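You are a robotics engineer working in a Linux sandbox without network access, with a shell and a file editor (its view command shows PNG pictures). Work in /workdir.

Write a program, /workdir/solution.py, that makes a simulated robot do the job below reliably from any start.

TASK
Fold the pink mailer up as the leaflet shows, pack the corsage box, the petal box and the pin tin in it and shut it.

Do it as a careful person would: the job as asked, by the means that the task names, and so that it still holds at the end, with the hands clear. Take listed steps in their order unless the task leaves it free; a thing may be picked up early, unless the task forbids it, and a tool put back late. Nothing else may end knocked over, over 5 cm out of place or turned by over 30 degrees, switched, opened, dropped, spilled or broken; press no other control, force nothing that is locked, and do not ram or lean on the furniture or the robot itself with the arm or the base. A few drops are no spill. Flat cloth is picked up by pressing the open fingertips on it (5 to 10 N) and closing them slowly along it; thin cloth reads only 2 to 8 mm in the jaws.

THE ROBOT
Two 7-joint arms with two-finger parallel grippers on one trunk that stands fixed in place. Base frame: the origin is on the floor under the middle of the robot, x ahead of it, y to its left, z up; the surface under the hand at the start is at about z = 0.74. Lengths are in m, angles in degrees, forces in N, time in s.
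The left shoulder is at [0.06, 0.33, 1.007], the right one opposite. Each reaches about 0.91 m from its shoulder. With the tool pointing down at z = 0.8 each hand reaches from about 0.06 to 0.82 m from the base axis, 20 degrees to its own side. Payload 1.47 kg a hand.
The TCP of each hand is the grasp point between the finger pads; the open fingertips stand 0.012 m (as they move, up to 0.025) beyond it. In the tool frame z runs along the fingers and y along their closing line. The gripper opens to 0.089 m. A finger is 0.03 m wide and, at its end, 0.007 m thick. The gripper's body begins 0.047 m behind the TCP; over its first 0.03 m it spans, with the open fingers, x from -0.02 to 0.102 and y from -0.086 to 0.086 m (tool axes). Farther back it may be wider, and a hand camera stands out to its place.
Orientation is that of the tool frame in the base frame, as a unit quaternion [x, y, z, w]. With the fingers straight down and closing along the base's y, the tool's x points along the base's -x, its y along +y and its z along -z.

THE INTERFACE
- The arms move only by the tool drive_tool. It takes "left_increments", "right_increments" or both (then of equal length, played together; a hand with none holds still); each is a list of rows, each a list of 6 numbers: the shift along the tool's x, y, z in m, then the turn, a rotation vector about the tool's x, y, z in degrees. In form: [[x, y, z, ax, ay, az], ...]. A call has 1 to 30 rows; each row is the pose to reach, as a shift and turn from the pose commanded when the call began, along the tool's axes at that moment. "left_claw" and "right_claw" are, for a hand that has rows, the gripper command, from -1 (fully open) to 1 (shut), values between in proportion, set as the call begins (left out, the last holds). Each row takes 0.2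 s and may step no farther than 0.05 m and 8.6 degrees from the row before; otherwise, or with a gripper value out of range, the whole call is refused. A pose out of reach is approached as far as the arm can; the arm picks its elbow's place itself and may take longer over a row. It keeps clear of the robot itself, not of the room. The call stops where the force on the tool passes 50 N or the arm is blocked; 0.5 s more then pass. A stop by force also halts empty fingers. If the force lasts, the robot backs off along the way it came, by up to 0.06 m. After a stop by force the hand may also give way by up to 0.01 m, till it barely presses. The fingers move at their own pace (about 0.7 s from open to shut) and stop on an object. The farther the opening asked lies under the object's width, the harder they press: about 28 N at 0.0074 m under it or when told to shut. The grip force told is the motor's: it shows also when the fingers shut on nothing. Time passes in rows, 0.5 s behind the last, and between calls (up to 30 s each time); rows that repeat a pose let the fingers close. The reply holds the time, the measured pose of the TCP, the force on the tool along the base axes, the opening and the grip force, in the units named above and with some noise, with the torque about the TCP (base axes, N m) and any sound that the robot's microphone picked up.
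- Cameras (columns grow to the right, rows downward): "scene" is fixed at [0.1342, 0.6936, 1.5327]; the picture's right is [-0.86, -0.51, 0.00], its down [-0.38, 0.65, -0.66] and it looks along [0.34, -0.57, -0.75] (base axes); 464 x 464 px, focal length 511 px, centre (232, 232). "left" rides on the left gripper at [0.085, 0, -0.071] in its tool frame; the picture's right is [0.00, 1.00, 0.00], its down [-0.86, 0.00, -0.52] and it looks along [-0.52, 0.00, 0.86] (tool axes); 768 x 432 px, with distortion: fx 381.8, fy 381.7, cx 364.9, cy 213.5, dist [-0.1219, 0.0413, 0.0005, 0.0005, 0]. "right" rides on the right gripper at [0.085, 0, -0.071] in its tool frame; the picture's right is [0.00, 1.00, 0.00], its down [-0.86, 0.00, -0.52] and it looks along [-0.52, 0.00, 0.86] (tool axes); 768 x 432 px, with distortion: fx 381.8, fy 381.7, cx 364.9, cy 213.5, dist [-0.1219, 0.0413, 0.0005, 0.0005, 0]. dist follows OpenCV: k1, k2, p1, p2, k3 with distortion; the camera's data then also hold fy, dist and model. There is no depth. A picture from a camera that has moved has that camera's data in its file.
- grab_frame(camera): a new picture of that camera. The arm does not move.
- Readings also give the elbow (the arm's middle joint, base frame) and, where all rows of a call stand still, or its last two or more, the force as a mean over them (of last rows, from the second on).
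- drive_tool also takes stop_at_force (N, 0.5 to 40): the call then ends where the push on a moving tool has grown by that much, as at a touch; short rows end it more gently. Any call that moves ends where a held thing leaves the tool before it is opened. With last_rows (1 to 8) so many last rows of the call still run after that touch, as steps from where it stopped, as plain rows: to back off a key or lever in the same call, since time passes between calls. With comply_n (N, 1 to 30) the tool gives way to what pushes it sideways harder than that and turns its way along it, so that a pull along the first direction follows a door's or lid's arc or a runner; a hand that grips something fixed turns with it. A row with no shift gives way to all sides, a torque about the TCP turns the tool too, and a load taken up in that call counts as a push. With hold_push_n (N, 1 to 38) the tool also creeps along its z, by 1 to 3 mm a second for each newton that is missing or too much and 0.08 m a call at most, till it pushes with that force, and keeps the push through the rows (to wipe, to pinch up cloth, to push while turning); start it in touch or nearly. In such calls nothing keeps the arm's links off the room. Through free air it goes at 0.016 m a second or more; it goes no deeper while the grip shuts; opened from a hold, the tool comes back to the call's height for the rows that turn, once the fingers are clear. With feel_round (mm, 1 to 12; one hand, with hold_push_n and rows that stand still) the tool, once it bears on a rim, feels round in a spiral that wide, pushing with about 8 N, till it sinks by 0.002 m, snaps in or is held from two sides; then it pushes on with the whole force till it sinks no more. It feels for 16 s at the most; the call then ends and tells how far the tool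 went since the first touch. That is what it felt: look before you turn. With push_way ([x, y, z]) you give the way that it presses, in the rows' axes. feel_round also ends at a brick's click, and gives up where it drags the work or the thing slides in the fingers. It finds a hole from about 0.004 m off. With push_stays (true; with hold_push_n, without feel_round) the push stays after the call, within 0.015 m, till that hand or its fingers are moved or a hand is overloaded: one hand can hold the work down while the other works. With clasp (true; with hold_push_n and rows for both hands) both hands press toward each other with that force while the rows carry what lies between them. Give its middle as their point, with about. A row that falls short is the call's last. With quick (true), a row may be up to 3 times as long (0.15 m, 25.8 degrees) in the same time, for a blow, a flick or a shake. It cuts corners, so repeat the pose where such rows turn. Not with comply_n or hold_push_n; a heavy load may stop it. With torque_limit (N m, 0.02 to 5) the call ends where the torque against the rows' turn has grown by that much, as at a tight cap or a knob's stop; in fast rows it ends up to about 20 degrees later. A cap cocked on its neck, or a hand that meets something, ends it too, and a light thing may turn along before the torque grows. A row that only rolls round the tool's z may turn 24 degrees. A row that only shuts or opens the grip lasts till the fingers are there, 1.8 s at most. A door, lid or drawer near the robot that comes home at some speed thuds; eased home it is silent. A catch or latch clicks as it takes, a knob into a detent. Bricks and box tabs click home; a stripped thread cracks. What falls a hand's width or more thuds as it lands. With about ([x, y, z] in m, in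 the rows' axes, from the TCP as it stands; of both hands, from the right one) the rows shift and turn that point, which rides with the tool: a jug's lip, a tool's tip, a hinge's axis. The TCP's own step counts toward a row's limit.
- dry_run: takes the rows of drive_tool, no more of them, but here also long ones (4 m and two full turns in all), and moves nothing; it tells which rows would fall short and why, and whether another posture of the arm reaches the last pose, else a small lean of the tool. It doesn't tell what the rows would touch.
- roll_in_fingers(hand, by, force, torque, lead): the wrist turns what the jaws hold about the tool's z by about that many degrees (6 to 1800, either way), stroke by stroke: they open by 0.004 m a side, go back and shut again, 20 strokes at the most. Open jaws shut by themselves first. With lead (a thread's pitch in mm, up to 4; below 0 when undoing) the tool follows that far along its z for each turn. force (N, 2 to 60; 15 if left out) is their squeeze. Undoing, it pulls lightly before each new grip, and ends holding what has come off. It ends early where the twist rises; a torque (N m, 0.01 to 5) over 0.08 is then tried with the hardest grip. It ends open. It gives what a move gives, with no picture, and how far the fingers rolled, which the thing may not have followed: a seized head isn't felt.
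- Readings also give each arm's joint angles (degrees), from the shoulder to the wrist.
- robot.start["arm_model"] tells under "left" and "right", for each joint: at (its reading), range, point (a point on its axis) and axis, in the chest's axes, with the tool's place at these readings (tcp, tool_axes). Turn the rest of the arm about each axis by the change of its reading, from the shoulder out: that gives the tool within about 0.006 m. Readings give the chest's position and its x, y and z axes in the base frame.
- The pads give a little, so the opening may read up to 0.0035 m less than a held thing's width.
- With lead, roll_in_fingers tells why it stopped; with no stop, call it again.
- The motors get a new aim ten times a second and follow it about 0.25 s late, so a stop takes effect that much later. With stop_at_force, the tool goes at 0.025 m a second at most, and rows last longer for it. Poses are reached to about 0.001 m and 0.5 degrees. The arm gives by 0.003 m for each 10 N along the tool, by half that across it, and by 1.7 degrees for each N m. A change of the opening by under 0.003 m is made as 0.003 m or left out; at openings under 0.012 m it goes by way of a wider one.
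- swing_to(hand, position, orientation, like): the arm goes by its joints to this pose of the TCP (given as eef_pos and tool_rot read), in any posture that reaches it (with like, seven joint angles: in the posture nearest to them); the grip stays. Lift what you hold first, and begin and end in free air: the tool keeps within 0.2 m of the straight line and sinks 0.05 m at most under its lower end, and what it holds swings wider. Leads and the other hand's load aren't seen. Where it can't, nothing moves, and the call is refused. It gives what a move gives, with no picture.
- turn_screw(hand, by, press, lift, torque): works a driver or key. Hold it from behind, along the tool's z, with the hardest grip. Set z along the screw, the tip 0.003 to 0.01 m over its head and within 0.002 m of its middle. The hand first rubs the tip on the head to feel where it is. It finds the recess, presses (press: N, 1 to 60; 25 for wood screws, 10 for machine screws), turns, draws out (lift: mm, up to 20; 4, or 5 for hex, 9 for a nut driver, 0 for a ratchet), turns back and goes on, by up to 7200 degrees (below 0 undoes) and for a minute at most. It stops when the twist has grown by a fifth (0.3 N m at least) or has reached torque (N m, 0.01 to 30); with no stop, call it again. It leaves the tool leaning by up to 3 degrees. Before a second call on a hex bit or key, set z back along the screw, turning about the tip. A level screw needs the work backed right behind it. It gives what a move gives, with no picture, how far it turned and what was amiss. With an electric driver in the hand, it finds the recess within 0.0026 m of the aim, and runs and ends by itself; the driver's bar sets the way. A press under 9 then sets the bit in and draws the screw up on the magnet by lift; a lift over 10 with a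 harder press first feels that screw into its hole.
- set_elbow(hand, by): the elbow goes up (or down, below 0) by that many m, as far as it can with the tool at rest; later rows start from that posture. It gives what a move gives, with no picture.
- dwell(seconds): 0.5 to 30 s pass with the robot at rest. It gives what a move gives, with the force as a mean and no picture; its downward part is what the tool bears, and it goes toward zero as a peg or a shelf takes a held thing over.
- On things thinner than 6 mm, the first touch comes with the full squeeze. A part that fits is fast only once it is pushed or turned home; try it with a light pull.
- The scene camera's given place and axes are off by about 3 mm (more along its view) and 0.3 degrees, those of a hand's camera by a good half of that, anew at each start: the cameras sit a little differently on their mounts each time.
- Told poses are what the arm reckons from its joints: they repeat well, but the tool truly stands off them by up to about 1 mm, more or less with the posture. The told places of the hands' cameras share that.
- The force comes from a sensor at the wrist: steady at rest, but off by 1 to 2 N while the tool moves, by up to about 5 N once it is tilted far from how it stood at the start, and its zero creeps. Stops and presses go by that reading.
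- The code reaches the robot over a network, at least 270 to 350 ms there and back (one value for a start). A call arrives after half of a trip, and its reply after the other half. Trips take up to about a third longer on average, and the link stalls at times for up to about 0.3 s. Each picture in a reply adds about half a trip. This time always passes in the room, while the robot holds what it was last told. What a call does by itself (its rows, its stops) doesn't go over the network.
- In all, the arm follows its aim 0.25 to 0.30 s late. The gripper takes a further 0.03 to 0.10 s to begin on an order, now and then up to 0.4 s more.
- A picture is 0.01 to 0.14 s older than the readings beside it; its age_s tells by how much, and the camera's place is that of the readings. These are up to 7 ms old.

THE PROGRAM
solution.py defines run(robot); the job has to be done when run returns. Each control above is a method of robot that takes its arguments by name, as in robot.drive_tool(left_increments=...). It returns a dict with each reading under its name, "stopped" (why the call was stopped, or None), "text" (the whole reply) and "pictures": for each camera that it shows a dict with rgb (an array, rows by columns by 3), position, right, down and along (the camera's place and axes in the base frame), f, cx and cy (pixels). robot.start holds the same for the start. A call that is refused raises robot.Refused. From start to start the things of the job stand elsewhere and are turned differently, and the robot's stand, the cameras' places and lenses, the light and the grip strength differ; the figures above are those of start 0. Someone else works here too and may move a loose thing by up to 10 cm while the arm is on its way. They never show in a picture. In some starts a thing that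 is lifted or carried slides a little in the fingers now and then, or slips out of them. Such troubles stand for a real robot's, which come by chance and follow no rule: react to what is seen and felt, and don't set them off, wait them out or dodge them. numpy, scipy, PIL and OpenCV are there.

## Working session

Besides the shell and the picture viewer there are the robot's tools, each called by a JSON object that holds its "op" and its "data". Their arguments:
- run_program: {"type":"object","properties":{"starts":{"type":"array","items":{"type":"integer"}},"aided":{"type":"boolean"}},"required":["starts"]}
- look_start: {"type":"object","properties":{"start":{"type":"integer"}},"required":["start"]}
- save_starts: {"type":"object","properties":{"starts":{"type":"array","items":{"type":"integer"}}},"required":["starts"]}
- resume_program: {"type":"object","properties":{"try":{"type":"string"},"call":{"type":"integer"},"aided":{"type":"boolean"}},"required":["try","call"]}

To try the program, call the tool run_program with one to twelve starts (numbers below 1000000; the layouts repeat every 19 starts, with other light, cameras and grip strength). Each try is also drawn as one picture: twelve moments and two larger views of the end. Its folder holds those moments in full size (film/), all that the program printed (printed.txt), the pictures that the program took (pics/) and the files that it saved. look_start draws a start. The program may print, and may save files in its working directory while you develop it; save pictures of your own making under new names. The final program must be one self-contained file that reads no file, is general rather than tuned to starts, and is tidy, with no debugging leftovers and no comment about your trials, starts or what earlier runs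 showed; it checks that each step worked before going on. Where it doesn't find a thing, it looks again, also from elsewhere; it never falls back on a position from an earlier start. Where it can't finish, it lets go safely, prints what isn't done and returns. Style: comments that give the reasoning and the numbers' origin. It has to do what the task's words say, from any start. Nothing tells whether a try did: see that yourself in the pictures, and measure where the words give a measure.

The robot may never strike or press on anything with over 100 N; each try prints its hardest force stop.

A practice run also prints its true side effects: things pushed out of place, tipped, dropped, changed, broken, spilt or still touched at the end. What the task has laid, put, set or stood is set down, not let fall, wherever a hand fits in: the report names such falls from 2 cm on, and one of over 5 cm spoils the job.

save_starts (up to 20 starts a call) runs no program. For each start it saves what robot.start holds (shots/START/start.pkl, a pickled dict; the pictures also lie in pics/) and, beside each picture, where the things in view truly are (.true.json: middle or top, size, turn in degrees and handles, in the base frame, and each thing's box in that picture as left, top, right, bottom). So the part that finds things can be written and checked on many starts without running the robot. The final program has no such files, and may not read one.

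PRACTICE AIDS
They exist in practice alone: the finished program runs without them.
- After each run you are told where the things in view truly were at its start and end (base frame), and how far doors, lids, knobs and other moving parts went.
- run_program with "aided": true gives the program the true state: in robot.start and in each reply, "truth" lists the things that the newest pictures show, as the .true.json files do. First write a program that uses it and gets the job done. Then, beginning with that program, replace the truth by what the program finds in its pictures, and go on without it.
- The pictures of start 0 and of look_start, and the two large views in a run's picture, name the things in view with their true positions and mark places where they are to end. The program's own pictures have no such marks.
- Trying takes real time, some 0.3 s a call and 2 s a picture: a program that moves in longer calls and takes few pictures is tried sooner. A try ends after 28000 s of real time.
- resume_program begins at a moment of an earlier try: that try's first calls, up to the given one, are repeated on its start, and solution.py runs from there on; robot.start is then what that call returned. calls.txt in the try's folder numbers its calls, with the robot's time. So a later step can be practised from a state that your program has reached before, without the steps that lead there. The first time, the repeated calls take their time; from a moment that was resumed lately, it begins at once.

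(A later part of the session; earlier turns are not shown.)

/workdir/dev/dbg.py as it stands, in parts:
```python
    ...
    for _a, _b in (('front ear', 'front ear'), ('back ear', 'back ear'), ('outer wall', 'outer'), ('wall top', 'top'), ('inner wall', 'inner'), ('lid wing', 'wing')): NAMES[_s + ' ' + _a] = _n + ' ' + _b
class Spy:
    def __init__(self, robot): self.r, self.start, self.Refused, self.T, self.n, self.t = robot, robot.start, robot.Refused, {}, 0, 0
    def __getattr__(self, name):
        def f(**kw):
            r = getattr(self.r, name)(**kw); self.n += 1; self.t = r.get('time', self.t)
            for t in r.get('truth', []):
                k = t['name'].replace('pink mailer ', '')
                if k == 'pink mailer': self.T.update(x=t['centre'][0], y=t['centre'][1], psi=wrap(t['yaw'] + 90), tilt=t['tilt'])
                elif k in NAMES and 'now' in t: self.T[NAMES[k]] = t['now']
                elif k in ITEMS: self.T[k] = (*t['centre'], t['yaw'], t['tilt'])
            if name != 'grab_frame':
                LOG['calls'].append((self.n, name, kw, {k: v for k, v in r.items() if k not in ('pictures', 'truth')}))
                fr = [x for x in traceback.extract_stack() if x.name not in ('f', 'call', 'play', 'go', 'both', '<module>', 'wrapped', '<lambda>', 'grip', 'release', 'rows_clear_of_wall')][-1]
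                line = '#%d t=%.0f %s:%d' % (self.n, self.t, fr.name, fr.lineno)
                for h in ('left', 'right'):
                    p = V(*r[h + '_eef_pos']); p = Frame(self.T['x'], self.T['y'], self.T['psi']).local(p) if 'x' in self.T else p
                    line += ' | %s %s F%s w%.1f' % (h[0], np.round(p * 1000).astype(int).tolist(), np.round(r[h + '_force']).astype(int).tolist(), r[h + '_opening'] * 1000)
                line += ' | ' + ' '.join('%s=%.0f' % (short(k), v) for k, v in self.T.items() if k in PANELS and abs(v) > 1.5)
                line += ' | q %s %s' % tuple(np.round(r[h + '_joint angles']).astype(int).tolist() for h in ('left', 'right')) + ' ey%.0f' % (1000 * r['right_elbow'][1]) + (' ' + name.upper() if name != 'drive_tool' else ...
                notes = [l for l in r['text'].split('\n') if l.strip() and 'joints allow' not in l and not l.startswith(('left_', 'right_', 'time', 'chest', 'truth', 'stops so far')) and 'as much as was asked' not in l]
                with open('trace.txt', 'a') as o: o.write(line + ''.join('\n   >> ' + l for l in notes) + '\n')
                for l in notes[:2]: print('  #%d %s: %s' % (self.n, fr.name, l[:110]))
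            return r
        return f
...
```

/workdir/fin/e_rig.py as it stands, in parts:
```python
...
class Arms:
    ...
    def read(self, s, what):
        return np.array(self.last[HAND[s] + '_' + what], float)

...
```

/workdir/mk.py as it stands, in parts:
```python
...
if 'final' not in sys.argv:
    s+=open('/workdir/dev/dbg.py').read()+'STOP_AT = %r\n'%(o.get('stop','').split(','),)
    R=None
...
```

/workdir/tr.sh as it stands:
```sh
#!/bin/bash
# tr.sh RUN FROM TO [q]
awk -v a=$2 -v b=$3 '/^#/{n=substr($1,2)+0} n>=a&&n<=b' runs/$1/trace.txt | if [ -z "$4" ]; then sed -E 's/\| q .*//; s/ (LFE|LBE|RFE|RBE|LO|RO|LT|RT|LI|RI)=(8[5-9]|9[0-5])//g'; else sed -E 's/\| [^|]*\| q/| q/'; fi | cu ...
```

{"op": "run_program", "data": {"starts": [8,6,13,4], "aided": true}}

```text
start 8: the program ran to its end; ended at 203 s after 110 calls; force stops 0; side effects: none; picture: runs/052_start8/film.png
truly, at the start (base frame, m): pink mailer middle [0.438, 0.255, 0.741], turned -103.0 degrees; corsage box middle [0.511, 0.004, 0.756], turned 34.0 degrees; pink mailer inside top [0.442, 0.254, 0.743], turned -103.0 degrees; petal box middle [0.559, -0.066, 0.755], turned 34.0 degrees; pin tin middle [0.607, -0.136, 0.754], turned 34.0 degrees; order board middle [0.559, -0.066, 0.743], turned 34.0 degrees; pink mailer front wall middle [0.347, 0.276, 0.741], turned to 0.0 degrees (shut 90.0, open 0.0); pink mailer left outer wall middle [0.468, 0.387, 0.741], turned to 0.0 degrees (shut 90.0, open 0.0); pink mailer left front ear middle [0.377, 0.4, 0.741], turned to -0.0 degrees (shut 90.0, open 0.0); pink mailer right inner wall middle [0.392, 0.056, 0.741], turned to 0.0 degrees (shut 90.0, open 0.0); pink mailer left wall top middle [0.476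, 0.421, 0.741], turned to 0.0 degrees (shut 90.0, open 0.0); pink mailer back wall middle [0.529, 0.234, 0.741], turned to -0.0 degrees (shut 90.0, open 0.0); pink mailer right wall top middle [0.4, 0.089, 0.741], turned to 0.0 degrees (shut 90.0, open 0.0); pink mailer left back ear middle [0.556, 0.359, 0.741], turned to 0.0 degrees (shut 90.0, open 0.0); pink mailer right back ear middle [0.499, 0.11, 0.741], turned to 0.0 degrees (shut 90.0, open 0.0); pink mailer left inner wall middle [0.483, 0.454, 0.741], turned to 0.0 degrees (shut 90.0, open 0.0)
truly, at the end (base frame, m): pink mailer middle [0.401, 0.293, 0.742], turned -88.0 degrees; corsage box middle [0.511, 0.004, 0.756], turned 34.0 degrees; pink mailer inside top [0.405, 0.293, 0.743], turned -88.0 degrees; petal box middle [0.559, -0.066, 0.755], turned 34.0 degrees; pink mailer left inner wall middle [0.395, 0.497, 0.742], turned to -0.0 degrees (shut 90.0, open 0.0); pink mailer right inner wall middle [0.408, 0.089, 0.742], turned to -0.0 degrees (shut 90.0, open 0.0); pink mailer left wall top middle [0.396, 0.463, 0.742], turned to 0.2 degrees (shut 90.0, open 0.0); pink mailer right wall top middle [0.407, 0.123, 0.742], turned to 0.3 degrees (shut 90.0, open 0.0); pink mailer right front ear middle [0.324, 0.163, 0.764], turned to 0.0 degrees (shut 90.0, open 0.0); pink mailer left front ear middle [0.315, 0.417, 0.764], turned to 0.2 degrees (shut 90.0, open 0.0); pink mailer left outer wall middle [0.397, 0.428, 0.741], turned to -0.0 degrees (shut 90.0, open 0.0); pink mailer right outer wall middle [0.406, 0.158, 0.741], turned to -0.0 degrees (shut 90.0, open 0.0); order board middle [0.559, -0.066, 0.743], turned 34.0 degrees; pink mailer left back ear middle [0.489, 0.423, 0.742],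 turned to 0.2 degrees (shut 90.0, open 0.0); pink mailer right back ear middle [0.497, 0.169, 0.742], turned to 0.1 degrees (shut 90.0, open 0.0); pink mailer left lid wing middle [0.583, 0.414, 0.742], turned to 0.2 degrees (shut 90.0, open 0.0)
truly, parts that move: pink mailer front wall turns from 90 (shut) to 0 (open) degrees: 0 at the start, 0 to 87.4 on the way, 47.5 at the end; pink mailer left outer wall turns from 90 (shut) to 0 (open) degrees: 0 at the start, 0 to 0.1 on the way, -0 at the end; pink mailer left front ear turns from 90 (shut) to 0 (open) degrees: -0 at the start, -0 to 0.2 on the way, 0.2 at the end; pink mailer right inner wall turns from 90 (shut) to 0 (open) degrees: 0 at the start, 0 to 0 on the way, -0 at the end; pink mailer left wall top turns from 90 (shut) to 0 (open) degrees: 0 at the start, 0 to 0.2 on the way, 0.2 at the end; pink mailer back wall turns from 90 (shut) to 0 (open) degrees: -0 at the start, -0 to 4 on the way, -0 at the end; pink mailer right wall top turns from 90 (shut) to 0 (open) degrees: 0 at the start, 0 to 0.3 on the way, 0.3 at the end; pink mailer left back ear turns from 90 (shut) to 0 (open) degrees: 0 at the start, 0 to 0.2 on the way, 0.2 at the end
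1 0.2 front 49/48
== crease_front(np.float64(0.0215),) #46 t=90
  #47 crease_front: right hand out of reach, approached as far as the arm can: row 11 (row 11: the arm would meet the other arm; s
creasing the front wall: out of reach, approached as far as the arm can: row 11 (row 11: the arm would meet the other arm; short by 0.022 m and 6.0 degrees); looking again
  #50 clear: right hand out of reach, approached as far as the arm can: row 1 (row 1: the arm would meet the other arm; sho
  #51 clear: right hand out of reach, approached as far as the arm can: row 1 (row 1: the arm would meet the other arm; sho
  #52 clear: right hand out of reach, approached as far as the arm can: row 1 (row 1: the arm would meet the other arm; sho
  #53 clear: right hand out of reach, approached as far as the arm can: row 1 (row 1: the arm would meet the other arm; sho
  #54 clear: right hand out of reach, approached as far as the arm can: row 7 (row 7: the arm would meet the other arm; sho
fit #64 q=0.81 n=524 err -1.0 -2.2 0.2 front 48/48
== crease_front(np.float64(0.019),) #64 t=118
  #65 crease_front: right hand out of reach, approached as far as the arm can: row 11 (row 11: the arm would meet the other arm; s
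creasing the front wall: out of reach, approached as far as the arm can: row 11 (row 11: the arm would meet the other arm; short by 0.022 m and 6.0 degrees); looking again
fit #78 q=0.85 n=551 err -1.0 -2.1 0.2 front 48/48
== crease_front(np.float64(0.016499999999999997),) #78 t=144
  #79 crease_front: right hand out of reach, approached as far as the arm can: row 11 (row 11: the arm would meet the other arm; s
creasing the front wall: out of reach, approached as far as the arm can: row 11 (row 11: the arm would meet the other arm; short by 0.023 m and 7.0 degrees); looking again
fit #92 q=0.84 n=547 err -1.0 -2.1 0.2 front 48/48
== crease_front(np.float64(0.013999999999999999),) #92 t=170
  #93 crease_front: right hand out of reach, approached as far as the arm can: row 11 (row 11: the arm would meet the other arm; s
creasing the front wall: out of reach, approached as far as the arm can: row 11 (row 11: the arm would meet the other arm; short by 0.022 m and 6.0 degrees); looking again
  #96 clear: right hand out of reach, approached as far as the arm can: row 8 (row 8: the arm would meet the other arm; sho
fit #106 q=0.83 n=541 err -1.3 -2.1 0.2 front 48/48
Stopped: creasing the front wall did not work. Not done: folding the mailer, packing, shutting the mailer.

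start 6: the program ran to its end; ended at 227 s after 126 calls; force stops 0; side effects: none; picture: runs/052_start6/film.png
truly, at the start (base frame, m): pink mailer middle [0.49, 0.278, 0.741], turned -69.0 degrees; corsage box middle [0.573, -0.177, 0.756], turned -133.0 degrees; pink mailer inside top [0.494, 0.28, 0.743], turned -69.0 degrees; petal box middle [0.511, -0.119, 0.755], turned -133.0 degrees; pin tin middle [0.449, -0.061, 0.754], turned -133.0 degrees; order board middle [0.511, -0.119, 0.743], turned -133.0 degrees; pink mailer front wall middle [0.404, 0.245, 0.741], turned to 0.0 degrees (shut 90.0, open 0.0); pink mailer left front ear middle [0.359, 0.365, 0.741], turned to -0.0 degrees (shut 90.0, open 0.0); pink mailer right front ear middle [0.45, 0.127, 0.741], turned to -0.0 degrees (shut 90.0, open 0.0); pink mailer right inner wall middle [0.563, 0.087, 0.741], turned to 0.0 degrees (shut 90.0, open 0.0); pink mailer left outer wall middle [0.443, 0.404, 0.741], turned to 0.0 degrees (shut 90.0, open 0.0); pink mailer right outer wall middle [0.538, 0.152, 0.741], turned to 0.0 degrees (shut 90.0, open 0.0); pink mailer right wall top middle [0.551, 0.119, 0.741], turned to 0.0 degrees (shut 90.0, open 0.0); pink mailer left wall top middle [0.43, 0.437, 0.741], turned to 0.0 degrees (shut 90.0, open 0.0); pink mailer back wall middle [0.578, 0.311, 0.741], turned to -0.0 degrees (shut 90.0, open 0.0); pink mailer left inner wall middle [0.418, 0.469, 0.741], turned to 0.0 degrees (shut 90.0, open 0.0)
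truly, at the end (base frame, m): pink mailer middle [0.398, 0.26, 0.741], turned -88.0 degrees; corsage box middle [0.573, -0.177, 0.756], turned -133.0 degrees; pink mailer inside top [0.402, 0.26, 0.743], turned -88.0 degrees; petal box middle [0.511, -0.119, 0.755], turned -133.0 degrees; pin tin middle [0.449, -0.061, 0.754], turned -133.0 degrees; pink mailer right inner wall middle [0.405, 0.056, 0.742], turned to -0.0 degrees (shut 90.0, open 0.0); pink mailer left inner wall middle [0.391, 0.464, 0.742], turned to -0.0 degrees (shut 90.0, open 0.0); pink mailer right wall top middle [0.404, 0.09, 0.742], turned to 0.2 degrees (shut 90.0, open 0.0); pink mailer left wall top middle [0.392, 0.429, 0.742], turned to 0.3 degrees (shut 90.0, open 0.0); order board middle [0.511, -0.119, 0.743], turned -133.0 degrees; pink mailer right front ear middle [0.321, 0.13, 0.764], turned to 0.0 degrees (shut 90.0, open 0.0); pink mailer left front ear middle [0.312, 0.384, 0.764], turned to 0.0 degrees (shut 90.0, open 0.0); pink mailer left outer wall middle [0.394, 0.395, 0.741], turned to -0.0 degrees (shut 90.0, open 0.0); pink mailer right outer wall middle [0.403, 0.125, 0.742], turned to 0.0 degrees (shut 90.0, open 0.0); pink mailer left back ear middle [0.485, 0.39, 0.742], turned to 0.0 degrees (shut 90.0, open 0.0); pink mailer right back ear middle [0.494, 0.135, 0.742], turned to 0.3 degrees (shut 90.0, open 0.0)
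truly, parts that move: pink mailer front wall turns from 90 (shut) to 0 (open) degrees: 0 at the start, 0 to 90.1 on the way, 48.6 at the end; pink mailer left front ear turns from 90 (shut) to 0 (open) degrees: -0 at the start, -0 to -0 on the way, 0 at the end; pink mailer right front ear turns from 90 (shut) to 0 (open) degrees: -0 at the start, -0 to -0 on the way, 0 at the end; pink mailer right inner wall turns from 90 (shut) to 0 (open) degrees: 0 at the start, 0 to 0 on the way, -0 at the end; pink mailer left outer wall turns from 90 (shut) to 0 (open) degrees: 0 at the start, 0 to 0.1 on the way, -0 at the end; pink mailer right outer wall turns from 90 (shut) to 0 (open) degrees: 0 at the start, 0 to 0.3 on the way, 0 at the end; pink mailer right wall top turns from 90 (shut) to 0 (open) degrees: 0 at the start, 0 to 0.2 on the way, 0.2 at the end; pink mailer left wall top turns from 90 (shut) to 0 (open) degrees: 0 at the start, 0 to 0.4 on the way, 0.3 at the end
=0.76 n=493 err -1.0 1.2 -0.1 front 46/49
== crease_front(np.float64(0.016499999999999997),) #84 t=155
  #85 crease_front: right hand out of reach, approached as far as the arm can: row 11 (row 11: the arm would meet the other arm; s
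  #86 crease_front: right hand out of reach, approached as far as the arm can: row 1 (row 1: the arm would meet the other arm; sho
  #87 crease_front: right hand out of reach, approached as far as the arm can: row 1 (row 1: the arm would meet the other arm; sho
creasing the front wall: out of reach, approached as far as the arm can: row 1 (row 1: the arm would meet the other arm; short by 0.012 m and 1.0 degrees); looking again
  #90 clear: right hand out of reach, approached as far as the arm can: row 2 (row 2: the arm would meet the other arm; sho
  #91 clear: right hand out of reach, approached as far as the arm can: row 1 (row 1: the arm would meet the other arm; sho
  #92 clear: right hand out of reach, approached as far as the arm can: row 1 (row 1: the arm would meet the other arm; sho
  #93 clear: right hand out of reach, approached as far as the arm can: row 1 (row 1: the arm would meet the other arm; sho
  #94 clear: right hand out of reach, approached as far as the arm can: row 1 (row 1: the arm would meet the other arm; sho
fit #104 q=0.78 n=503 err -0.8 0.4 -0.0 front 45/49
== crease_front(np.float64(0.013999999999999999),) #104 t=187
  #105 crease_front: right hand out of reach, approached as far as the arm can: row 11 (row 11: the arm would meet the other arm; s
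  #106 crease_front: right hand out of reach, approached as far as the arm can: row 1 (row 1: the arm would meet the other arm; sho
  #107 crease_front: right hand out of reach, approached as far as the arm can: row 1 (row 1: the arm would meet the other arm; sho
creasing the front wall: out of reach, approached as far as the arm can: row 1 (row 1: the arm would meet the other arm; short by 0.012 m and 1.0 degrees); looking again
  #110 clear: right hand out of reach, approached as far as the arm can: row 1 (row 1: the arm would meet the other arm; sho
  #111 clear: right hand out of reach, approached as far as the arm can: row 3 (row 3: the arm would meet the other arm; sho
  #112 clear: right hand out of reach, approached as far as the arm can: row 1 (row 1: the arm would meet the other arm; sho
fit #122 q=0.77 n=500 err -1.1 1.0 -0.1 front 46/49
Stopped: creasing the front wall did not work. Not done: folding the mailer, packing, shutting the mailer.

start 13: the program ran to its end; ended at 700 s after 346 calls; force stops 3, the hardest at 50 N; side effects: none; picture: runs/052_start13/film.png
truly, at the start (base frame, m): pink mailer middle [0.403, 0.238, 0.741], turned -34.0 degrees; corsage box middle [0.507, -0.215, 0.756], turned -137.0 degrees; pink mailer inside top [0.405, 0.241, 0.743], turned -34.0 degrees; petal box middle [0.448, -0.153, 0.755], turned -137.0 degrees; pin tin middle [0.39, -0.091, 0.754], turned -137.0 degrees; order board middle [0.448, -0.153, 0.743], turned -137.0 degrees; pink mailer back wall middle [0.455, 0.315, 0.741], turned to -0.0 degrees (shut 90.0, open 0.0); pink mailer front wall middle [0.351, 0.161, 0.741], turned to 0.0 degrees (shut 90.0, open 0.0); pink mailer left outer wall middle [0.291, 0.314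, 0.741], turned to 0.0 degrees (shut 90.0, open 0.0); pink mailer left back ear middle [0.349, 0.385, 0.741], turned to 0.0 degrees (shut 90.0, open 0.0); pink mailer left front ear middle [0.246, 0.233, 0.741], turned to -0.0 degrees (shut 90.0, open 0.0); pink mailer left wall top middle [0.263, 0.333, 0.741], turned to 0.0 degrees (shut 90.0, open 0.0); pink mailer right outer wall middle [0.515, 0.162, 0.741], turned to 0.0 degrees (shut 90.0, open 0.0); pink mailer right front ear middle [0.457, 0.09, 0.741], turned to -0.0 degrees (shut 90.0, open 0.0); pink mailer right back ear middle [0.56, 0.242, 0.741], turned to 0.0 degrees (shut 90.0, open 0.0); pink mailer left inner wall middle [0.234, 0.352, 0.741], turned to 0.0 degrees (shut 90.0, open 0.0)
truly, at the end (base frame, m): pink mailer middle [0.441, 0.201, 0.741], turned -90.0 degrees; corsage box middle [0.441, 0.153, 0.753], turned 0.0 degrees; pink mailer inside top [0.445, 0.201, 0.743], turned -90.0 degrees; petal box middle [0.441, 0.252, 0.752], turned 0.0 degrees; pin tin middle [0.39, -0.091, 0.754], turned -137.0 degrees; pink mailer left lid wing middle [0.507, 0.316, 0.865], turned to 7.3 degrees (shut 90.0, open 0.0); pink mailer left wall top middle [0.441, 0.301, 0.805], turned to 89.2 degrees (shut 90.0, open 0.0); pink mailer left outer wall middle [0.441, 0.305, 0.773], turned to 89.6 degrees (shut 90.0, open 0.0); pink mailer tuck flap middle [0.52, 0.201, 0.951], turned to 0.0 degrees (shut 90.0, open 0.0); pink mailer lid middle [0.51, 0.201, 0.864], turned to -6.0 degrees (shut 90.0, open 0.0); pink mailer front wall middle [0.379, 0.201, 0.773], turned to 90.0 degrees (shut 90.0, open 0.0); pink mailer back wall middle [0.503, 0.201, 0.773], turned to 89.3 degrees (shut 90.0, open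 0.0); order board middle [0.448, -0.153, 0.743], turned -137.0 degrees; pink mailer right lid wing middle [0.51, 0.086, 0.865], turned to 0.2 degrees (shut 90.0, open 0.0); pink mailer right wall top middle [0.441, 0.101, 0.805], turned to 86.0 degrees (shut 90.0, open 0.0); pink mailer right inner wall middle [0.441, 0.105, 0.774], turned to 93.3 degrees (shut 90.0, open 0.0)
truly, parts that move: pink mailer back wall turns from 90 (shut) to 0 (open) degrees: -0 at the start, -0.2 to 163.3 on the way, 89.3 at the end; pink mailer front wall turns from 90 (shut) to 0 (open) degrees: 0 at the start, 0 to 160.9 on the way, 90 at the end; pink mailer left outer wall turns from 90 (shut) to 0 (open) degrees: 0 at the start, 0 to 90.4 on the way, 89.6 at the end; pink mailer left back ear turns from 90 (shut) to 0 (open) degrees: 0 at the start, -78.8 to 161.4 on the way, 89.5 at the end; pink mailer left front ear turns from 90 (shut) to 0 (open) degrees: -0 at the start, -77.1 to 163.3 on the way, 89.5 at the end; pink mailer left wall top turns from 90 (shut) to 0 (open) degrees: 0 at the start, 0 to 99 on the way, 89.2 at the end; pink mailer right outer wall turns from 90 (shut) to 0 (open) degrees: 0 at the start, -0.3 to 90.4 on the way, 89.6 at the end; pink mailer right front ear turns from 90 (shut) to 0 (open) degrees: -0 at the start, -77.1 to 160.6 on the way, 89.5 at the end
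9 N
  #300 pack: hardest press of base, trunk or arm so far: 49 N
  #301 pack: hardest press of base, trunk or arm so far: 49 N
  #302 pack: hardest press of base, trunk or arm so far: 49 N
  #303 look_into_box: hardest press of base, trunk or arm so far: 49 N
fit #305 q=0.84 n=292 err -0.9 -1.1 0.3 RT 90/86 RI 90/93
  things [('pet', [7.0, -354.0], [7.0, -354.0, 15.0]), ('pin', [-51.0, -291.0], [-51.0, -292.0, 14.0]), ('cor', [7.0, -48.0], [0.0, -48.0, 13.0])]
== pack('petal box',) #305 t=620
  #306 park: hardest press of base, trunk or arm so far: 49 N
  #307 pack: hardest press of base, trunk or arm so far: 49 N
  #309 pack: hardest press of base, trunk or arm so far: 49 N
  #310 pack: hardest press of base, trunk or arm so far: 49 N
  #311 pack: hardest press of base, trunk or arm so far: 49 N
  #312 pack: hardest press of base, trunk or arm so far: 49 N
  #313 pack: hardest press of base, trunk or arm so far: 49 N
fit #314 q=0.93 n=144 err -1.5 -1.1 0.2 RT 90/86 RI 90/93
  #315 pack: hardest press of base, trunk or arm so far: 49 N
  #316 pack: hardest press of base, trunk or arm so far: 49 N
  #317 pack: hardest press of base, trunk or arm so far: 49 N
  #318 pack: hardest press of base, trunk or arm so far: 49 N
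  #319 look_into_box: hardest press of base, trunk or arm so far: 49 N
fit #321 q=0.83 n=292 err -0.9 -1.2 0.3 RT 90/86 RI 90/93
  things [('pin', [-51.0, -291.0], [-51.0, -292.0, 14.0]), ('cor', [7.0, -48.0], [0.0, -48.0, 13.0])]
== pack('petal box',) #321 t=656
  #322 park: hardest press of base, trunk or arm so far: 49 N
== hunt('petal box',) #322 t=658
  #323 hunt: hardest press of base, trunk or arm so far: 49 N
  #324 look_into_box: hardest press of base, trunk or arm so far: 49 N
fit #326 q=0.84 n=295 err -0.9 -1.2 0.3 RT 90/86 RI 90/93
  #327 hunt: hardest press of base, trunk or arm so far: 49 N
  #328 hunt: hardest press of base, trunk or arm so far: 49 N
  #331 hunt: hardest press of base, trunk or arm so far: 49 N
  #334 hunt: hardest press of base, trunk or arm so far: 49 N
  #337 hunt: hardest press of base, trunk or arm so far: 49 N
  #340 hunt: hardest press of base, trunk or arm so far: 49 N
Stopped: the petal box can no longer be found. Not done: packing, shutting the mailer.
  #343 clear: hardest press of base, trunk or arm so far: 49 N
  #344 clear: hardest press of base, trunk or arm so far: 49 N
  #345 clear: hardest press of base, trunk or arm so far: 49 N
  #346 clear: hardest press of base, trunk or arm so far: 49 N

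start 4: the program ran to its end; ended at 666 s after 321 calls; force stops 0; side effects: none; picture: runs/052_start4/film.png
truly, at the start (base frame, m): pink mailer middle [0.585, 0.284, 0.741], turned -40.0 degrees; corsage box middle [0.614, -0.275, 0.756], turned -147.0 degrees; pink mailer inside top [0.588, 0.287, 0.743], turned -40.0 degrees; petal box middle [0.567, -0.204, 0.755], turned -147.0 degrees; pin tin middle [0.52, -0.133, 0.754], turned -147.0 degrees; pink mailer front wall middle [0.526, 0.213, 0.741], turned to 0.0 degrees (shut 90.0, open 0.0); pink mailer left front ear middle [0.429, 0.295, 0.741], turned to -0.0 degrees (shut 90.0, open 0.0); pink mailer right front ear middle [0.624, 0.132, 0.741], turned to -0.0 degrees (shut 90.0, open 0.0); pink mailer left outer wall middle [0.482, 0.37, 0.741], turned to 0.0 degrees (shut 90.0, open 0.0); order board middle [0.567, -0.204, 0.743], turned -147.0 degrees; pink mailer left wall top middle [0.455, 0.393, 0.741], turned to 0.0 degrees (shut 90.0, open 0.0); pink mailer right outer wall middle [0.689, 0.197, 0.741], turned to 0.0 degrees (shut 90.0, open 0.0); pink mailer back wall middle [0.645, 0.355, 0.741], turned to -0.0 degrees (shut 90.0, open 0.0); pink mailer left inner wall middle [0.429, 0.415, 0.741], turned to 0.0 degrees (shut 90.0, open 0.0); pink mailer right wall top middle [0.715, 0.175, 0.741], turned to 0.0 degrees (shut 90.0, open 0.0); pink mailer left back ear middle [0.546, 0.436, 0.741], turned to 0.0 degrees (shut 90.0, open 0.0)
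truly, at the end (base frame, m): pink mailer middle [0.5, 0.221, 0.741], turned -86.0 degrees; corsage box middle [0.614, -0.275, 0.756], turned -147.0 degrees; pink mailer inside top [0.504, 0.221, 0.743], turned -86.0 degrees; petal box middle [0.567, -0.204, 0.755], turned -147.0 degrees; pin tin middle [0.52, -0.133, 0.754], turned -147.0 degrees; pink mailer right inner wall middle [0.513, 0.04, 0.805], turned to 1.0 degrees (shut 90.0, open 0.0); pink mailer left lid wing middle [0.568, 0.342, 0.864], turned to 6.5 degrees (shut 90.0, open 0.0); pink mailer right lid wing middle [0.587, 0.112, 0.864], turned to 0.1 degrees (shut 90.0, open 0.0); pink mailer right wall top middle [0.511, 0.066, 0.783], turned to 1.0 degrees (shut 90.0, open 0.0); pink mailer left inner wall middle [0.491, 0.346, 0.803], turned to 58.9 degrees (shut 90.0, open 0.0); pink mailer left wall top middle [0.489, 0.373, 0.784], turned to 53.3 degrees (shut 90.0, open 0.0); pink mailer right outer wall middle [0.509, 0.093, 0.761], turned to 38.1 degrees (shut 90.0, open 0.0); pink mailer right front ear middle [0.473, 0.118, 0.772], turned to 87.6 degrees (shut 90.0, open 0.0); pink mailer left outer wall middle [0.491, 0.349, 0.761], turned to 38.3 degrees (shut 90.0, open 0.0); pink mailer tuck flap middle [0.598, 0.228, 0.948], turned to 0.0 degrees (shut 90.0, open 0.0); pink mailer right back ear middle [0.544, 0.12, 0.773], turned to 81.2 degrees (shut 90.0, open 0.0)
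truly, parts that move: pink mailer front wall turns from 90 (shut) to 0 (open) degrees: 0 at the start, -0.4 to 160.6 on the way, 89.4 at the end; pink mailer left front ear turns from 90 (shut) to 0 (open) degrees: -0 at the start, -76 to 163.7 on the way, 85 at the end; pink mailer right front ear turns from 90 (shut) to 0 (open) degrees: -0 at the start, -76 to 167.1 on the way, 87.6 at the end; pink mailer left outer wall turns from 90 (shut) to 0 (open) degrees: 0 at the start, 0 to 90.4 on the way, 38.3 at the end; pink mailer left wall top turns from 90 (shut) to 0 (open) degrees: 0 at the start, 0 to 98.5 on the way, 53.3 at the end; pink mailer right outer wall turns from 90 (shut) to 0 (open) degrees: 0 at the start, 0 to 90.4 on the way, 38.1 at the end; pink mailer back wall turns from 90 (shut) to 0 (open) degrees: -0 at the start, -0.2 to 162.9 on the way, 86.4 at the end; pink mailer left inner wall turns from 90 (shut) to 0 (open) degrees: 0 at the start, 0 to 110.7 on the way, 58.9 at the end
rr -1.1 0.6 0.3
== fold_ears(1,) #115 t=220
fit #118 q=0.94 n=331 err -0.7 1.1 0.3
fit #138 q=0.83 n=153 err 0.2 2.3 0.2 LFE 81/85 LBE 82/81
== fold_ears(-1,) #138 t=263
fit #144 q=0.92 n=339 err 0.1 -0.4 0.0 LFE 81/85
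fit #161 q=0.95 n=172 err 0.1 -0.7 0.0 LFE 81/85 RFE 74/88 RBE 80/80
== raise_side(-1,) #161 t=309
fit #171 q=0.93 n=188 err 0.8 0.3 -0.4 LFE 81/85 RFE 74/88 RBE 80/90 RO 44/90
== raise_side(1,) #171 t=334
fit #177 q=0.83 n=298 err 1.4 0.7 0.5 RFE 74/88
fit #189 q=0.82 n=163 err 2.7 -0.6 0.9 LBE 82/90 LO 43/90 RFE 74/88
== square_back(1,) #189 t=366
fit #196 q=0.81 n=157 err 3.0 0.2 1.0 LO 41/90 RFE 74/88 RO 44/40
== roll_side(1,) #196 t=380
fit #220 q=0.83 n=136 err 3.2 -0.5 1.0 LO 49/50 LT 78/54 LI 25/60 RFE 74/88 RO 44/39
== square_back(1,) #220 t=431
fit #227 q=0.81 n=126 err 2.8 -0.4 0.8 LBE 82/87 LT 79/54 LI 25/60 RFE 74/88 RBE 80/85 RO 44/38
== roll_side(1,) #227 t=446
  #240 roll_side: stopped in row 1 (left hand): the held thing left the tool; the commanded pose is now the measured one
locking the left wall: stopped in row 1 (left hand): the held thing left the tool; the commanded pose is now the measured one; looking again
fit #251 q=0.90 n=368 err -0.8 -0.2 0.0 front 89/90 back 88/87 lid -10/-9 LFE 3/85 LBE 88/82 LO 35/38 LT 40/54 LI 70/60 LW 6/7 RFE 16/88 RBE 71/82 RO 39/38
== roll_side(1,) #251 t=498
fit #257 q=0.80 n=278 err 0.9 1.1 0.3 LFE 3/85 LT 43/54 LI 73/60 RFE 16/88 RBE 71/82
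  #273 roll_side: stopped in row 5 (left hand): the held thing left the tool; the commanded pose is now the measured one
locking the left wall: stopped in row 5 (left hand): the held thing left the tool; the commanded pose is now the measured one; looking again
fit #284 q=0.90 n=378 err -0.6 -0.2 0.2 front 87/87 back 87/86 lid -10/-9 LFE 6/85 LBE 91/82 LO 38/40 LT 65/56 LI 52/60 LW 6/6 RFE 79/88 RBE 91/81 RO 39/38
== roll_side(1,) #284 t=573
fit #290 q=0.81 n=251 err -0.0 1.0 0.3 LFE 6/85 LBE 92/82 LT 65/56 LI 53/60 RFE 80/88 RBE 91/81
  #306 roll_side: stopped in row 3 (left hand): the held thing left the tool; the commanded pose is now the measured one
locking the left wall: stopped in row 3 (left hand): the held thing left the tool; the commanded pose is now the measured one; looking again
fit #317 q=0.92 n=368 err -0.5 -0.1 0.2 front 89/89 back 87/86 lid -10/-9 LFE 3/85 LBE 77/81 LO 36/38 LT 69/53 LI 33/59 LW 6/6 RFE 20/88 RBE 91/81 RO 39/38
Stopped: locking the left wall did not work. Not done: folding the mailer, packing, shutting the mailer.
```

```bash
cd /workdir && python - <<'E'
s=open('dev/dbg.py').read()
s=s.replace("""                with open('trace.txt', 'a')""","""                notes = [l for l in notes if not (l.startswith('hardest') and l in SEEN)]; SEEN.update(notes)
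                with open('trace.txt', 'a')""").replace("class Spy:","SEEN = set()\nclass Spy:")
open('dev/dbg.py','w').write(s)
E
./tr.sh 052_start6 44 50 q; grep -v "hardest" runs/052_start13/printed.txt | cut -c1-190 | head -90
```

```text
#44 t=94 swing_over:811 | l [20, 242, 209] F[0, 0, 0] w0.0 | r [3, -239, 209] F[0, 1, 0] w40.0 | q [-24, 18, -27, 108, 39, 104, -150] [-53, -26, 77, 138, 94, 69, -121] ey-205
#47 t=99 crease_front:1144 | l [47, 9, 33] F[0, 0, 0] w0.0 | r [-141, -45, 138] F[-1, 0, 1] w0.0 | q [5, 19, -6, 127, 26, 57, -108] [46, 22, 35, 115, -65, 48, 32] ey-203
   >> right hand out of reach, approached as far as the arm can: row 11 (row 11: the arm would meet the other arm; short by 0.004 m and 1.0 degrees)
#48 t=100 crease_front:1144 | l [47, 9, 33] F[0, 0, 0] w0.0 | r [-141, -45, 138] F[-1, 0, 0] w0.0 | q [5, 19, -6, 127, 26, 57, -108] [46, 21, 35, 115, -65, 48, 32] ey-204
   >> right hand out of reach, approached as far as the arm can: row 1 (row 1: the arm would meet the other arm; short by 0.012 m and 1.0 degrees)
#49 t=102 crease_front:1144 | l [46, 8, 33] F[0, 0, 0] w0.0 | r [-141, -45, 138] F[-1, 0, 0] w0.0 | q [5, 19, -6, 128, 26, 57, -108] [46, 22, 35, 115, -65, 48, 32] ey-204
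   >> right hand out of reach, approached as far as the arm can: row 1 (row 1: the arm would meet the other arm; short by 0.012 m and 1.0 degrees)
#50 t=103 crease_front:1144 | l [47, 9, 33] F[0, 0, 0] w0.0 | r [-141, -45, 138] F[-1, 0, 0] w0.0 | q [5, 19, -6, 127, 26, 57, -108] [46, 22, 35, 115, -65, 48, 32] ey-204
   >> right hand out of reach, approached as far as the arm can: row 1 (row 1: the arm would meet the other arm; short by 0.012 m and 1.0 degrees)
== survey #0 t=0
fit #8 q=0.61 n=210 err -2.4 -2.8 -0.1
== calibrate #8 t=14
fit #11 q=0.61 n=207 err -2.0 -2.9 -0.1
  #13 slide_blank: stopped in row 11 (left hand): the force on the tool passed its limit at 50 N (the readings are from after the
calibrating the cameras: stopped in row 11 (left hand): the force on the tool passed its limit at 50 N (the readings are from after the stop); the commanded pose is now the measured one; loo
fit #23 q=0.91 n=575 err -2.6 -1.6 0.0
== calibrate #23 t=40
fit #26 q=0.58 n=193 err -2.2 -2.4 -0.0
  #28 slide_blank: stopped in row 12 (left hand): the force on the tool passed its limit at 50 N (the readings are from after the
calibrating the cameras: stopped in row 12 (left hand): the force on the tool passed its limit at 50 N (the readings are from after the stop); the commanded pose is now the measured one; loo
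fit #38 q=0.93 n=571 err -2.5 -1.8 -0.5
== calibrate #38 t=68
fit #41 q=0.55 n=188 err -2.5 -2.4 -0.5
  #43 slide_blank: stopped in row 21 (left hand): the force on the tool passed its limit at 50 N (the readings are from after the
calibrating the cameras: stopped in row 21 (left hand): the force on the tool passed its limit at 50 N (the readings are from after the stop); the commanded pose is now the measured one; loo
fit #54 q=0.95 n=605 err -2.7 -1.5 0.1
== calibrate #54 t=101
fit #57 q=0.71 n=252 err -1.2 -0.3 0.1
fit #63 q=0.78 n=256 err -1.4 -1.5 -0.4
fit #68 q=0.83 n=309 err -1.2 -1.8 -0.2
  mounts [-2.1 -0.   0.6  0.  -0.  -0.2] [ 1.2 -0.2  0.8  0.   0.1 -0.2] edge [0.2093 0.2   ] 0.3 err [-0.0011, -0.0011, -0.1228]
== lift_front #76 t=144
fit #93 q=0.97 n=560 err -0.2 -1.1 -0.1 front 45/48
== crease_front(np.float64(0.0215),) #93 t=186
  #103 crease_front: the right forearm leant on something, up to 61 N
creasing the front wall: stopped in row 11 (right hand): the arm was blocked (forearm on something outside); the commanded pose is now the measured one; looking again
  #104 clear: the right forearm leant on something, up to 34 N
  #105 clear: the right forearm leant on something, up to 31 N
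  #106 clear: right hand out of reach, approached as far as the arm can: row 1
  #106 clear: the right forearm leant on something, up to 22 N
  #112 swing_over: right hand out of reach, approached as far as the arm can: row 1
fit #118 q=0.87 n=512 err -0.5 -1.5 0.4 front 92/92 LFE 0/-40 RFE 0/-40
== fold_back(np.float64(0.073),) #118 t=234
fit #121 q=0.84 n=434 err -0.4 -0.8 0.4 LFE 0/-40 RFE 0/-40
fit #150 q=0.82 n=246 err -0.5 -0.3 0.6 back 86/86 lid -8/-8 LFE 0/-40 RFE 0/-40
fit #153 q=0.82 n=226 err -0.6 -0.4 0.6 LFE 0/-40 RFE 0/-40
== fold_ears(1,) #160 t=310
fit #163 q=0.80 n=245 err -0.6 -0.6 0.2 LFE 0/-40 RFE 0/-40
fit #183 q=0.76 n=143 err 1.7 -2.1 1.5 LFE 75/88 LBE 82/84 RFE 0/-40
== fold_ears(-1,) #183 t=356
fit #189 q=0.81 n=277 err -1.7 -1.4 0.6 LFE 74/88 RFE 0/-40
fit #206 q=0.94 n=169 err 0.0 -1.2 0.8 LFE 74/88 RFE 83/84 RBE 81/82
== raise_side(-1,) #206 t=406
fit #216 q=0.93 n=186 err -0.6 -1.5 -0.3 LFE 74/88 RFE 83/86 RBE 82/90 RO 43/90
== raise_side(1,) #216 t=429
fit #222 q=0.75 n=271 err 1.3 -0.9 -0.3 LFE 74/88
fit #234 q=0.85 n=168 err 2.3 -2.2 0.8 LFE 74/88 LBE 83/90 LO 44/90
== square_back(1,) #234 t=464
fit #241 q=0.85 n=162 err 1.4 -1.7 0.9 LFE 74/88 LO 43/90
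== roll_side(1,) #241 t=479
  #253 roll_side: heard: click, click
fit #259 q=0.83 n=139 err 1.6 -1.8 0.6
== roll_side(-1,) #259 t=523
fit #265 q=0.88 n=268 err 0.3 -0.1 -0.2
  #280 roll_side: heard: click, click
fit #285 q=0.85 n=146 err -0.6 -0.5 -0.0 RT 90/86 RI 90/93
== pack('corsage box',) #289 t=587
fit #298 q=0.93 n=144 err -1.2 -1.1 0.2 RT 90/86 RI 90/93
fit #305 q=0.84 n=292 err -0.9 -1.1 0.3 RT 90/86 RI 90/93
  things [('pet', [7.0, -354.0], [7.0, -354.0, 15.0]), ('pin', [-51.0, -291.0], [-51.0, -292.0, 14.0]), ('cor', [7.0, -48.0], [0.0, -48.0, 13.0])]
== pack('petal box',) #305 t=620
fit #314 q=0.93 n=144 err -1.5 -1.1 0.2 RT 90/86 RI 90/93
fit #321 q=0.83 n=292 err -0.9 -1.2 0.3 RT 90/86 RI 90/93
  things [('pin', [-51.0, -291.0], [-51.0, -292.0, 14.0]), ('cor', [7.0, -48.0], [0.0, -48.0, 13.0])]
== pack('petal box',) #321 t=656
== hunt('petal box',) #322 t=658
fit #326 q=0.84 n=295 err -0.9 -1.2 0.3 RT 90/86 RI 90/93
Stopped: the petal box can no longer be found. Not done: packing, shutting the mailer.
```

```bash
cd /workdir && ./tr.sh 052_start4 196 219; ./tr.sh 052_start4 196 219 q | cut -d'|' -f1,4 | cut -c1-90
```

```text
#197 t=382 hold:921 | l [-18, 240, 210] F[1, -3, 0] w0.0 | r [-62, -55, 52] F[-1, 2, 4] w2.9 | front=90 RO=40 back=87 LBE=83 LW=7 lid=-7 RBE=83 
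#198 t=386 roll_side:1336 | l [-21, 270, 52] F[0, -3, 0] w46.1 | r [-62, -55, 52] F[-1, 0, 6] w2.9 | front=90 LO=40 RO=40 back=87 LBE=83 LW=7 lid=-7 RBE=82 
#199 t=390 roll_side:1337 | l [-25, 145, 112] F[1, -1, 0] w45.6 | r [-63, -55, 52] F[0, 1, 5] w2.9 | front=90 LT=4 RO=40 back=87 LI=3 LW=7 lid=-7 RBE=81 
#200 t=394 roll_side:1338 | l [-27, 83, 90] F[0, 0, 2] w46.8 | r [-62, -56, 52] F[-1, -1, 6] w3.1 | front=90 LT=78 RO=40 back=87 LI=12 LW=7 lid=-7 RBE=81 
#201 t=397 roll_side:1340 | l [-27, 84, 47] F[0, -2, 2] w46.3 | r [-62, -56, 52] F[-1, -1, 6] w3.1 | front=90 LT=98 RO=39 back=86 LI=46 LW=7 lid=-7 RBE=81 
#202 t=398 roll_side:1346 | l [-28, 88, 47] F[0, -3, 0] w33.6 | r [-62, -57, 52] F[0, 0, 6] w2.9 | front=90 LT=98 RO=39 back=86 LI=53 LW=7 lid=-7 RBE=81 
#203 t=400 roll_side:1346 | l [-27, 94, 50] F[0, -4, 0] w24.5 | r [-61, -56, 52] F[0, 1, 6] w2.9 | front=90 LT=97 RO=39 back=86 LI=65 LW=7 lid=-7 RBE=81 
#204 t=402 roll_side:1346 | l [-28, 99, 53] F[-2, 0, 3] w9.1 | r [-62, -56, 51] F[0, 0, 5] w3.1 | front=91 LT=70 RO=39 back=86 LI=111 LW=7 lid=-7 RBE=81 
#205 t=403 roll_side:1349 | l [-27, 100, 52] F[-1, -2, 0] w9.1 | r [-62, -55, 52] F[0, 0, 1] w2.9 | front=91 LT=69 RO=39 back=86 LI=111 LW=7 lid=-7 RBE=81 
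#206 t=406 roll_side:1352 | l [-29, 101, 118] F[0, -1, 0] w25.2 | r [-62, -56, 52] F[0, 0, 2] w2.9 | front=90 LO=51 LT=54 RO=39 back=86 LI=60 LBE=84 LW=7 lid=-7 RBE=81 
#207 t=408 roll_side:1354 | l [-5, 99, 104] F[0, -1, 0] w0.0 | r [-62, -56, 52] F[0, 0, 1] w2.9 | front=90 LO=51 LT=54 RO=39 back=86 LI=60 LBE=83 LW=7 lid=-7 RBE=80 
#208 t=411 roll_side:1355 | l [-4, 100, 95] F[-2, -1, 5] w0.0 | r [-62, -55, 52] F[0, 0, 1] w2.9 | front=90 LO=51 LT=52 RO=39 back=86 LI=66 LBE=84 LW=7 lid=-7 RBE=81 
#209 t=412 roll_side:1356 | l [-7, 100, 121] F[0, -2, 0] w0.0 | r [-62, -56, 52] F[0, 0, 1] w2.9 | front=90 LO=51 LT=52 RO=39 back=86 LI=60 LBE=83 LW=7 lid=-7 RBE=80 
#210 t=414 roll_side:1354 | l [-40, 101, 103] F[0, -1, 0] w0.0 | r [-62, -55, 52] F[0, 0, 1] w2.9 | front=90 LO=50 LT=52 RO=39 back=86 LI=60 LBE=83 LW=7 lid=-7 RBE=80 
#211 t=417 roll_side:1355 | l [-40, 100, 95] F[-1, -1, 3] w0.0 | r [-62, -55, 52] F[0, 0, 0] w2.9 | front=90 LO=51 LT=54 RO=39 back=86 LI=64 LBE=84 LW=7 lid=-7 RBE=80 
#212 t=418 roll_side:1356 | l [-39, 100, 121] F[0, -1, 0] w0.0 | r [-62, -56, 52] F[0, 0, 0] w2.9 | front=90 LO=51 LT=54 RO=39 back=86 LI=60 LBE=83 LW=7 lid=-7 RBE=80 
#213 t=421 roll_side:1354 | l [8, 101, 103] F[0, -1, 0] w0.0 | r [-62, -55, 52] F[0, 0, 1] w2.9 | front=90 LO=50 LT=54 RO=39 back=86 LI=60 LBE=83 LW=7 lid=-7 RBE=80 
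#214 t=423 roll_side:1355 | l [10, 100, 95] F[-1, -1, 4] w0.0 | r [-62, -55, 52] F[0, 0, 0] w2.9 | front=90 LO=50 LT=54 RO=39 back=86 LI=64 LBE=84 LW=7 lid=-7 RBE=80 
#215 t=424 roll_side:1356 | l [8, 100, 121] F[0, -1, 0] w0.0 | r [-62, -56, 52] F[0, 0, 0] w2.9 | front=90 LO=50 LT=54 RO=39 back=86 LI=60 LBE=83 LW=7 lid=-7 RBE=80 
#216 t=426 swing_over:809 | l [7, 99, 329] F[0, -1, 0] w0.0 | r [-62, -56, 52] F[0, 0, 1] w2.9 | front=90 LO=50 LT=54 RO=39 back=85 LI=60 LBE=83 LW=7 lid=-9 RBE=80 
#217 t=430 swing:785 | l [-22, 239, 330] F[1, -3, 0] w0.0 | r [-62, -56, 52] F[0, 0, 0] w2.9 | front=90 LO=50 LT=54 RO=39 back=85 LI=60 LBE=83 LW=7 lid=-9 RBE=80 
#218 t=431 swing_over:811 | l [-22, 239, 210] F[1, -3, 0] w0.0 | r [-62, -56, 52] F[0, 0, 0] w2.9 | front=90 LO=50 LT=54 RO=39 back=85 LI=60 LBE=83 LW=7 lid=-9 RBE=80 
#197 t=382 hold:921 | q [-37, 14, -2, 112, 42, 93, -139] [-83, -51, 119, 112, 98, 60, -110
#198 t=386 roll_side:1336 | q [-33, 16, -5, 137, 69, 54, -92] [-83, -51, 119, 112, 99, 60,
#199 t=390 roll_side:1337 | q [-16, -10, 11, 155, 76, 24, -71] [-83, -51, 119, 112, 99, 60
#200 t=394 roll_side:1338 | q [-47, -8, 64, 162, 29, -5, -8] [-83, -51, 119, 112, 98, 60, 
#201 t=397 roll_side:1340 | q [-120, -10, 128, 163, -7, -16, 20] [-83, -51, 119, 112, 98, 
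#202 t=398 roll_side:1346 | q [-121, -10, 128, 163, -8, -17, 20] [-83, -51, 119, 111, 98, 
#203 t=400 roll_side:1346 | q [-122, -8, 127, 163, -8, -16, 19] [-83, -51, 119, 111, 98, 6
#204 t=402 roll_side:1346 | q [-119, -8, 124, 163, -7, -15, 17] [-83, -51, 119, 111, 98, 6
#205 t=403 roll_side:1349 | q [-120, -8, 125, 163, -8, -15, 17] [-84, -51, 119, 111, 98, 6
#206 t=406 roll_side:1352 | q [-46, -20, 65, 158, 62, 7, -36] [-84, -51, 119, 111, 98, 60,
#207 t=408 roll_side:1354 | q [-61, -10, 78, 156, 51, 0, -30] [-83, -51, 119, 111, 98, 60,
#208 t=411 roll_side:1355 | q [-71, -7, 87, 156, 45, -4, -25] [-83, -51, 119, 111, 98, 60,
#209 t=412 roll_side:1356 | q [-54, -16, 69, 155, 54, 7, -31] [-83, -51, 119, 111, 98, 60,
#210 t=414 roll_side:1354 | q [-42, -15, 63, 160, 62, 2, -37] [-83, -51, 119, 111, 98, 60,
#211 t=417 roll_side:1355 | q [-43, -11, 64, 160, 62, -2, -37] [-83, -51, 119, 111, 98, 60
#212 t=418 roll_side:1356 | q [-42, -22, 60, 160, 61, 9, -34] [-83, -51, 119, 111, 98, 60,
#213 t=421 roll_side:1354 | q [-71, -8, 85, 154, 40, -1, -22] [-83, -51, 119, 111, 98, 60,
#214 t=423 roll_side:1355 | q [-85, -6, 98, 155, 33, -3, -16] [-83, -51, 119, 111, 98, 60,
#215 t=424 roll_side:1356 | q [-59, -13, 72, 154, 43, 5, -23] [-83, -51, 119, 111, 98, 60,
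#216 t=426 swing_over:809 | q [-50, -42, 44, 135, 37, 52, -20] [-83, -51, 119, 111, 98, 60
#217 t=430 swing:785 | q [-40, 7, 0, 103, 43, 106, -128] [-83, -51, 119, 111, 98, 60, -109
#218 t=431 swing_over:811 | q [-39, 13, 0, 113, 42, 93, -140] [-83, -51, 119, 111, 98, 60,
```

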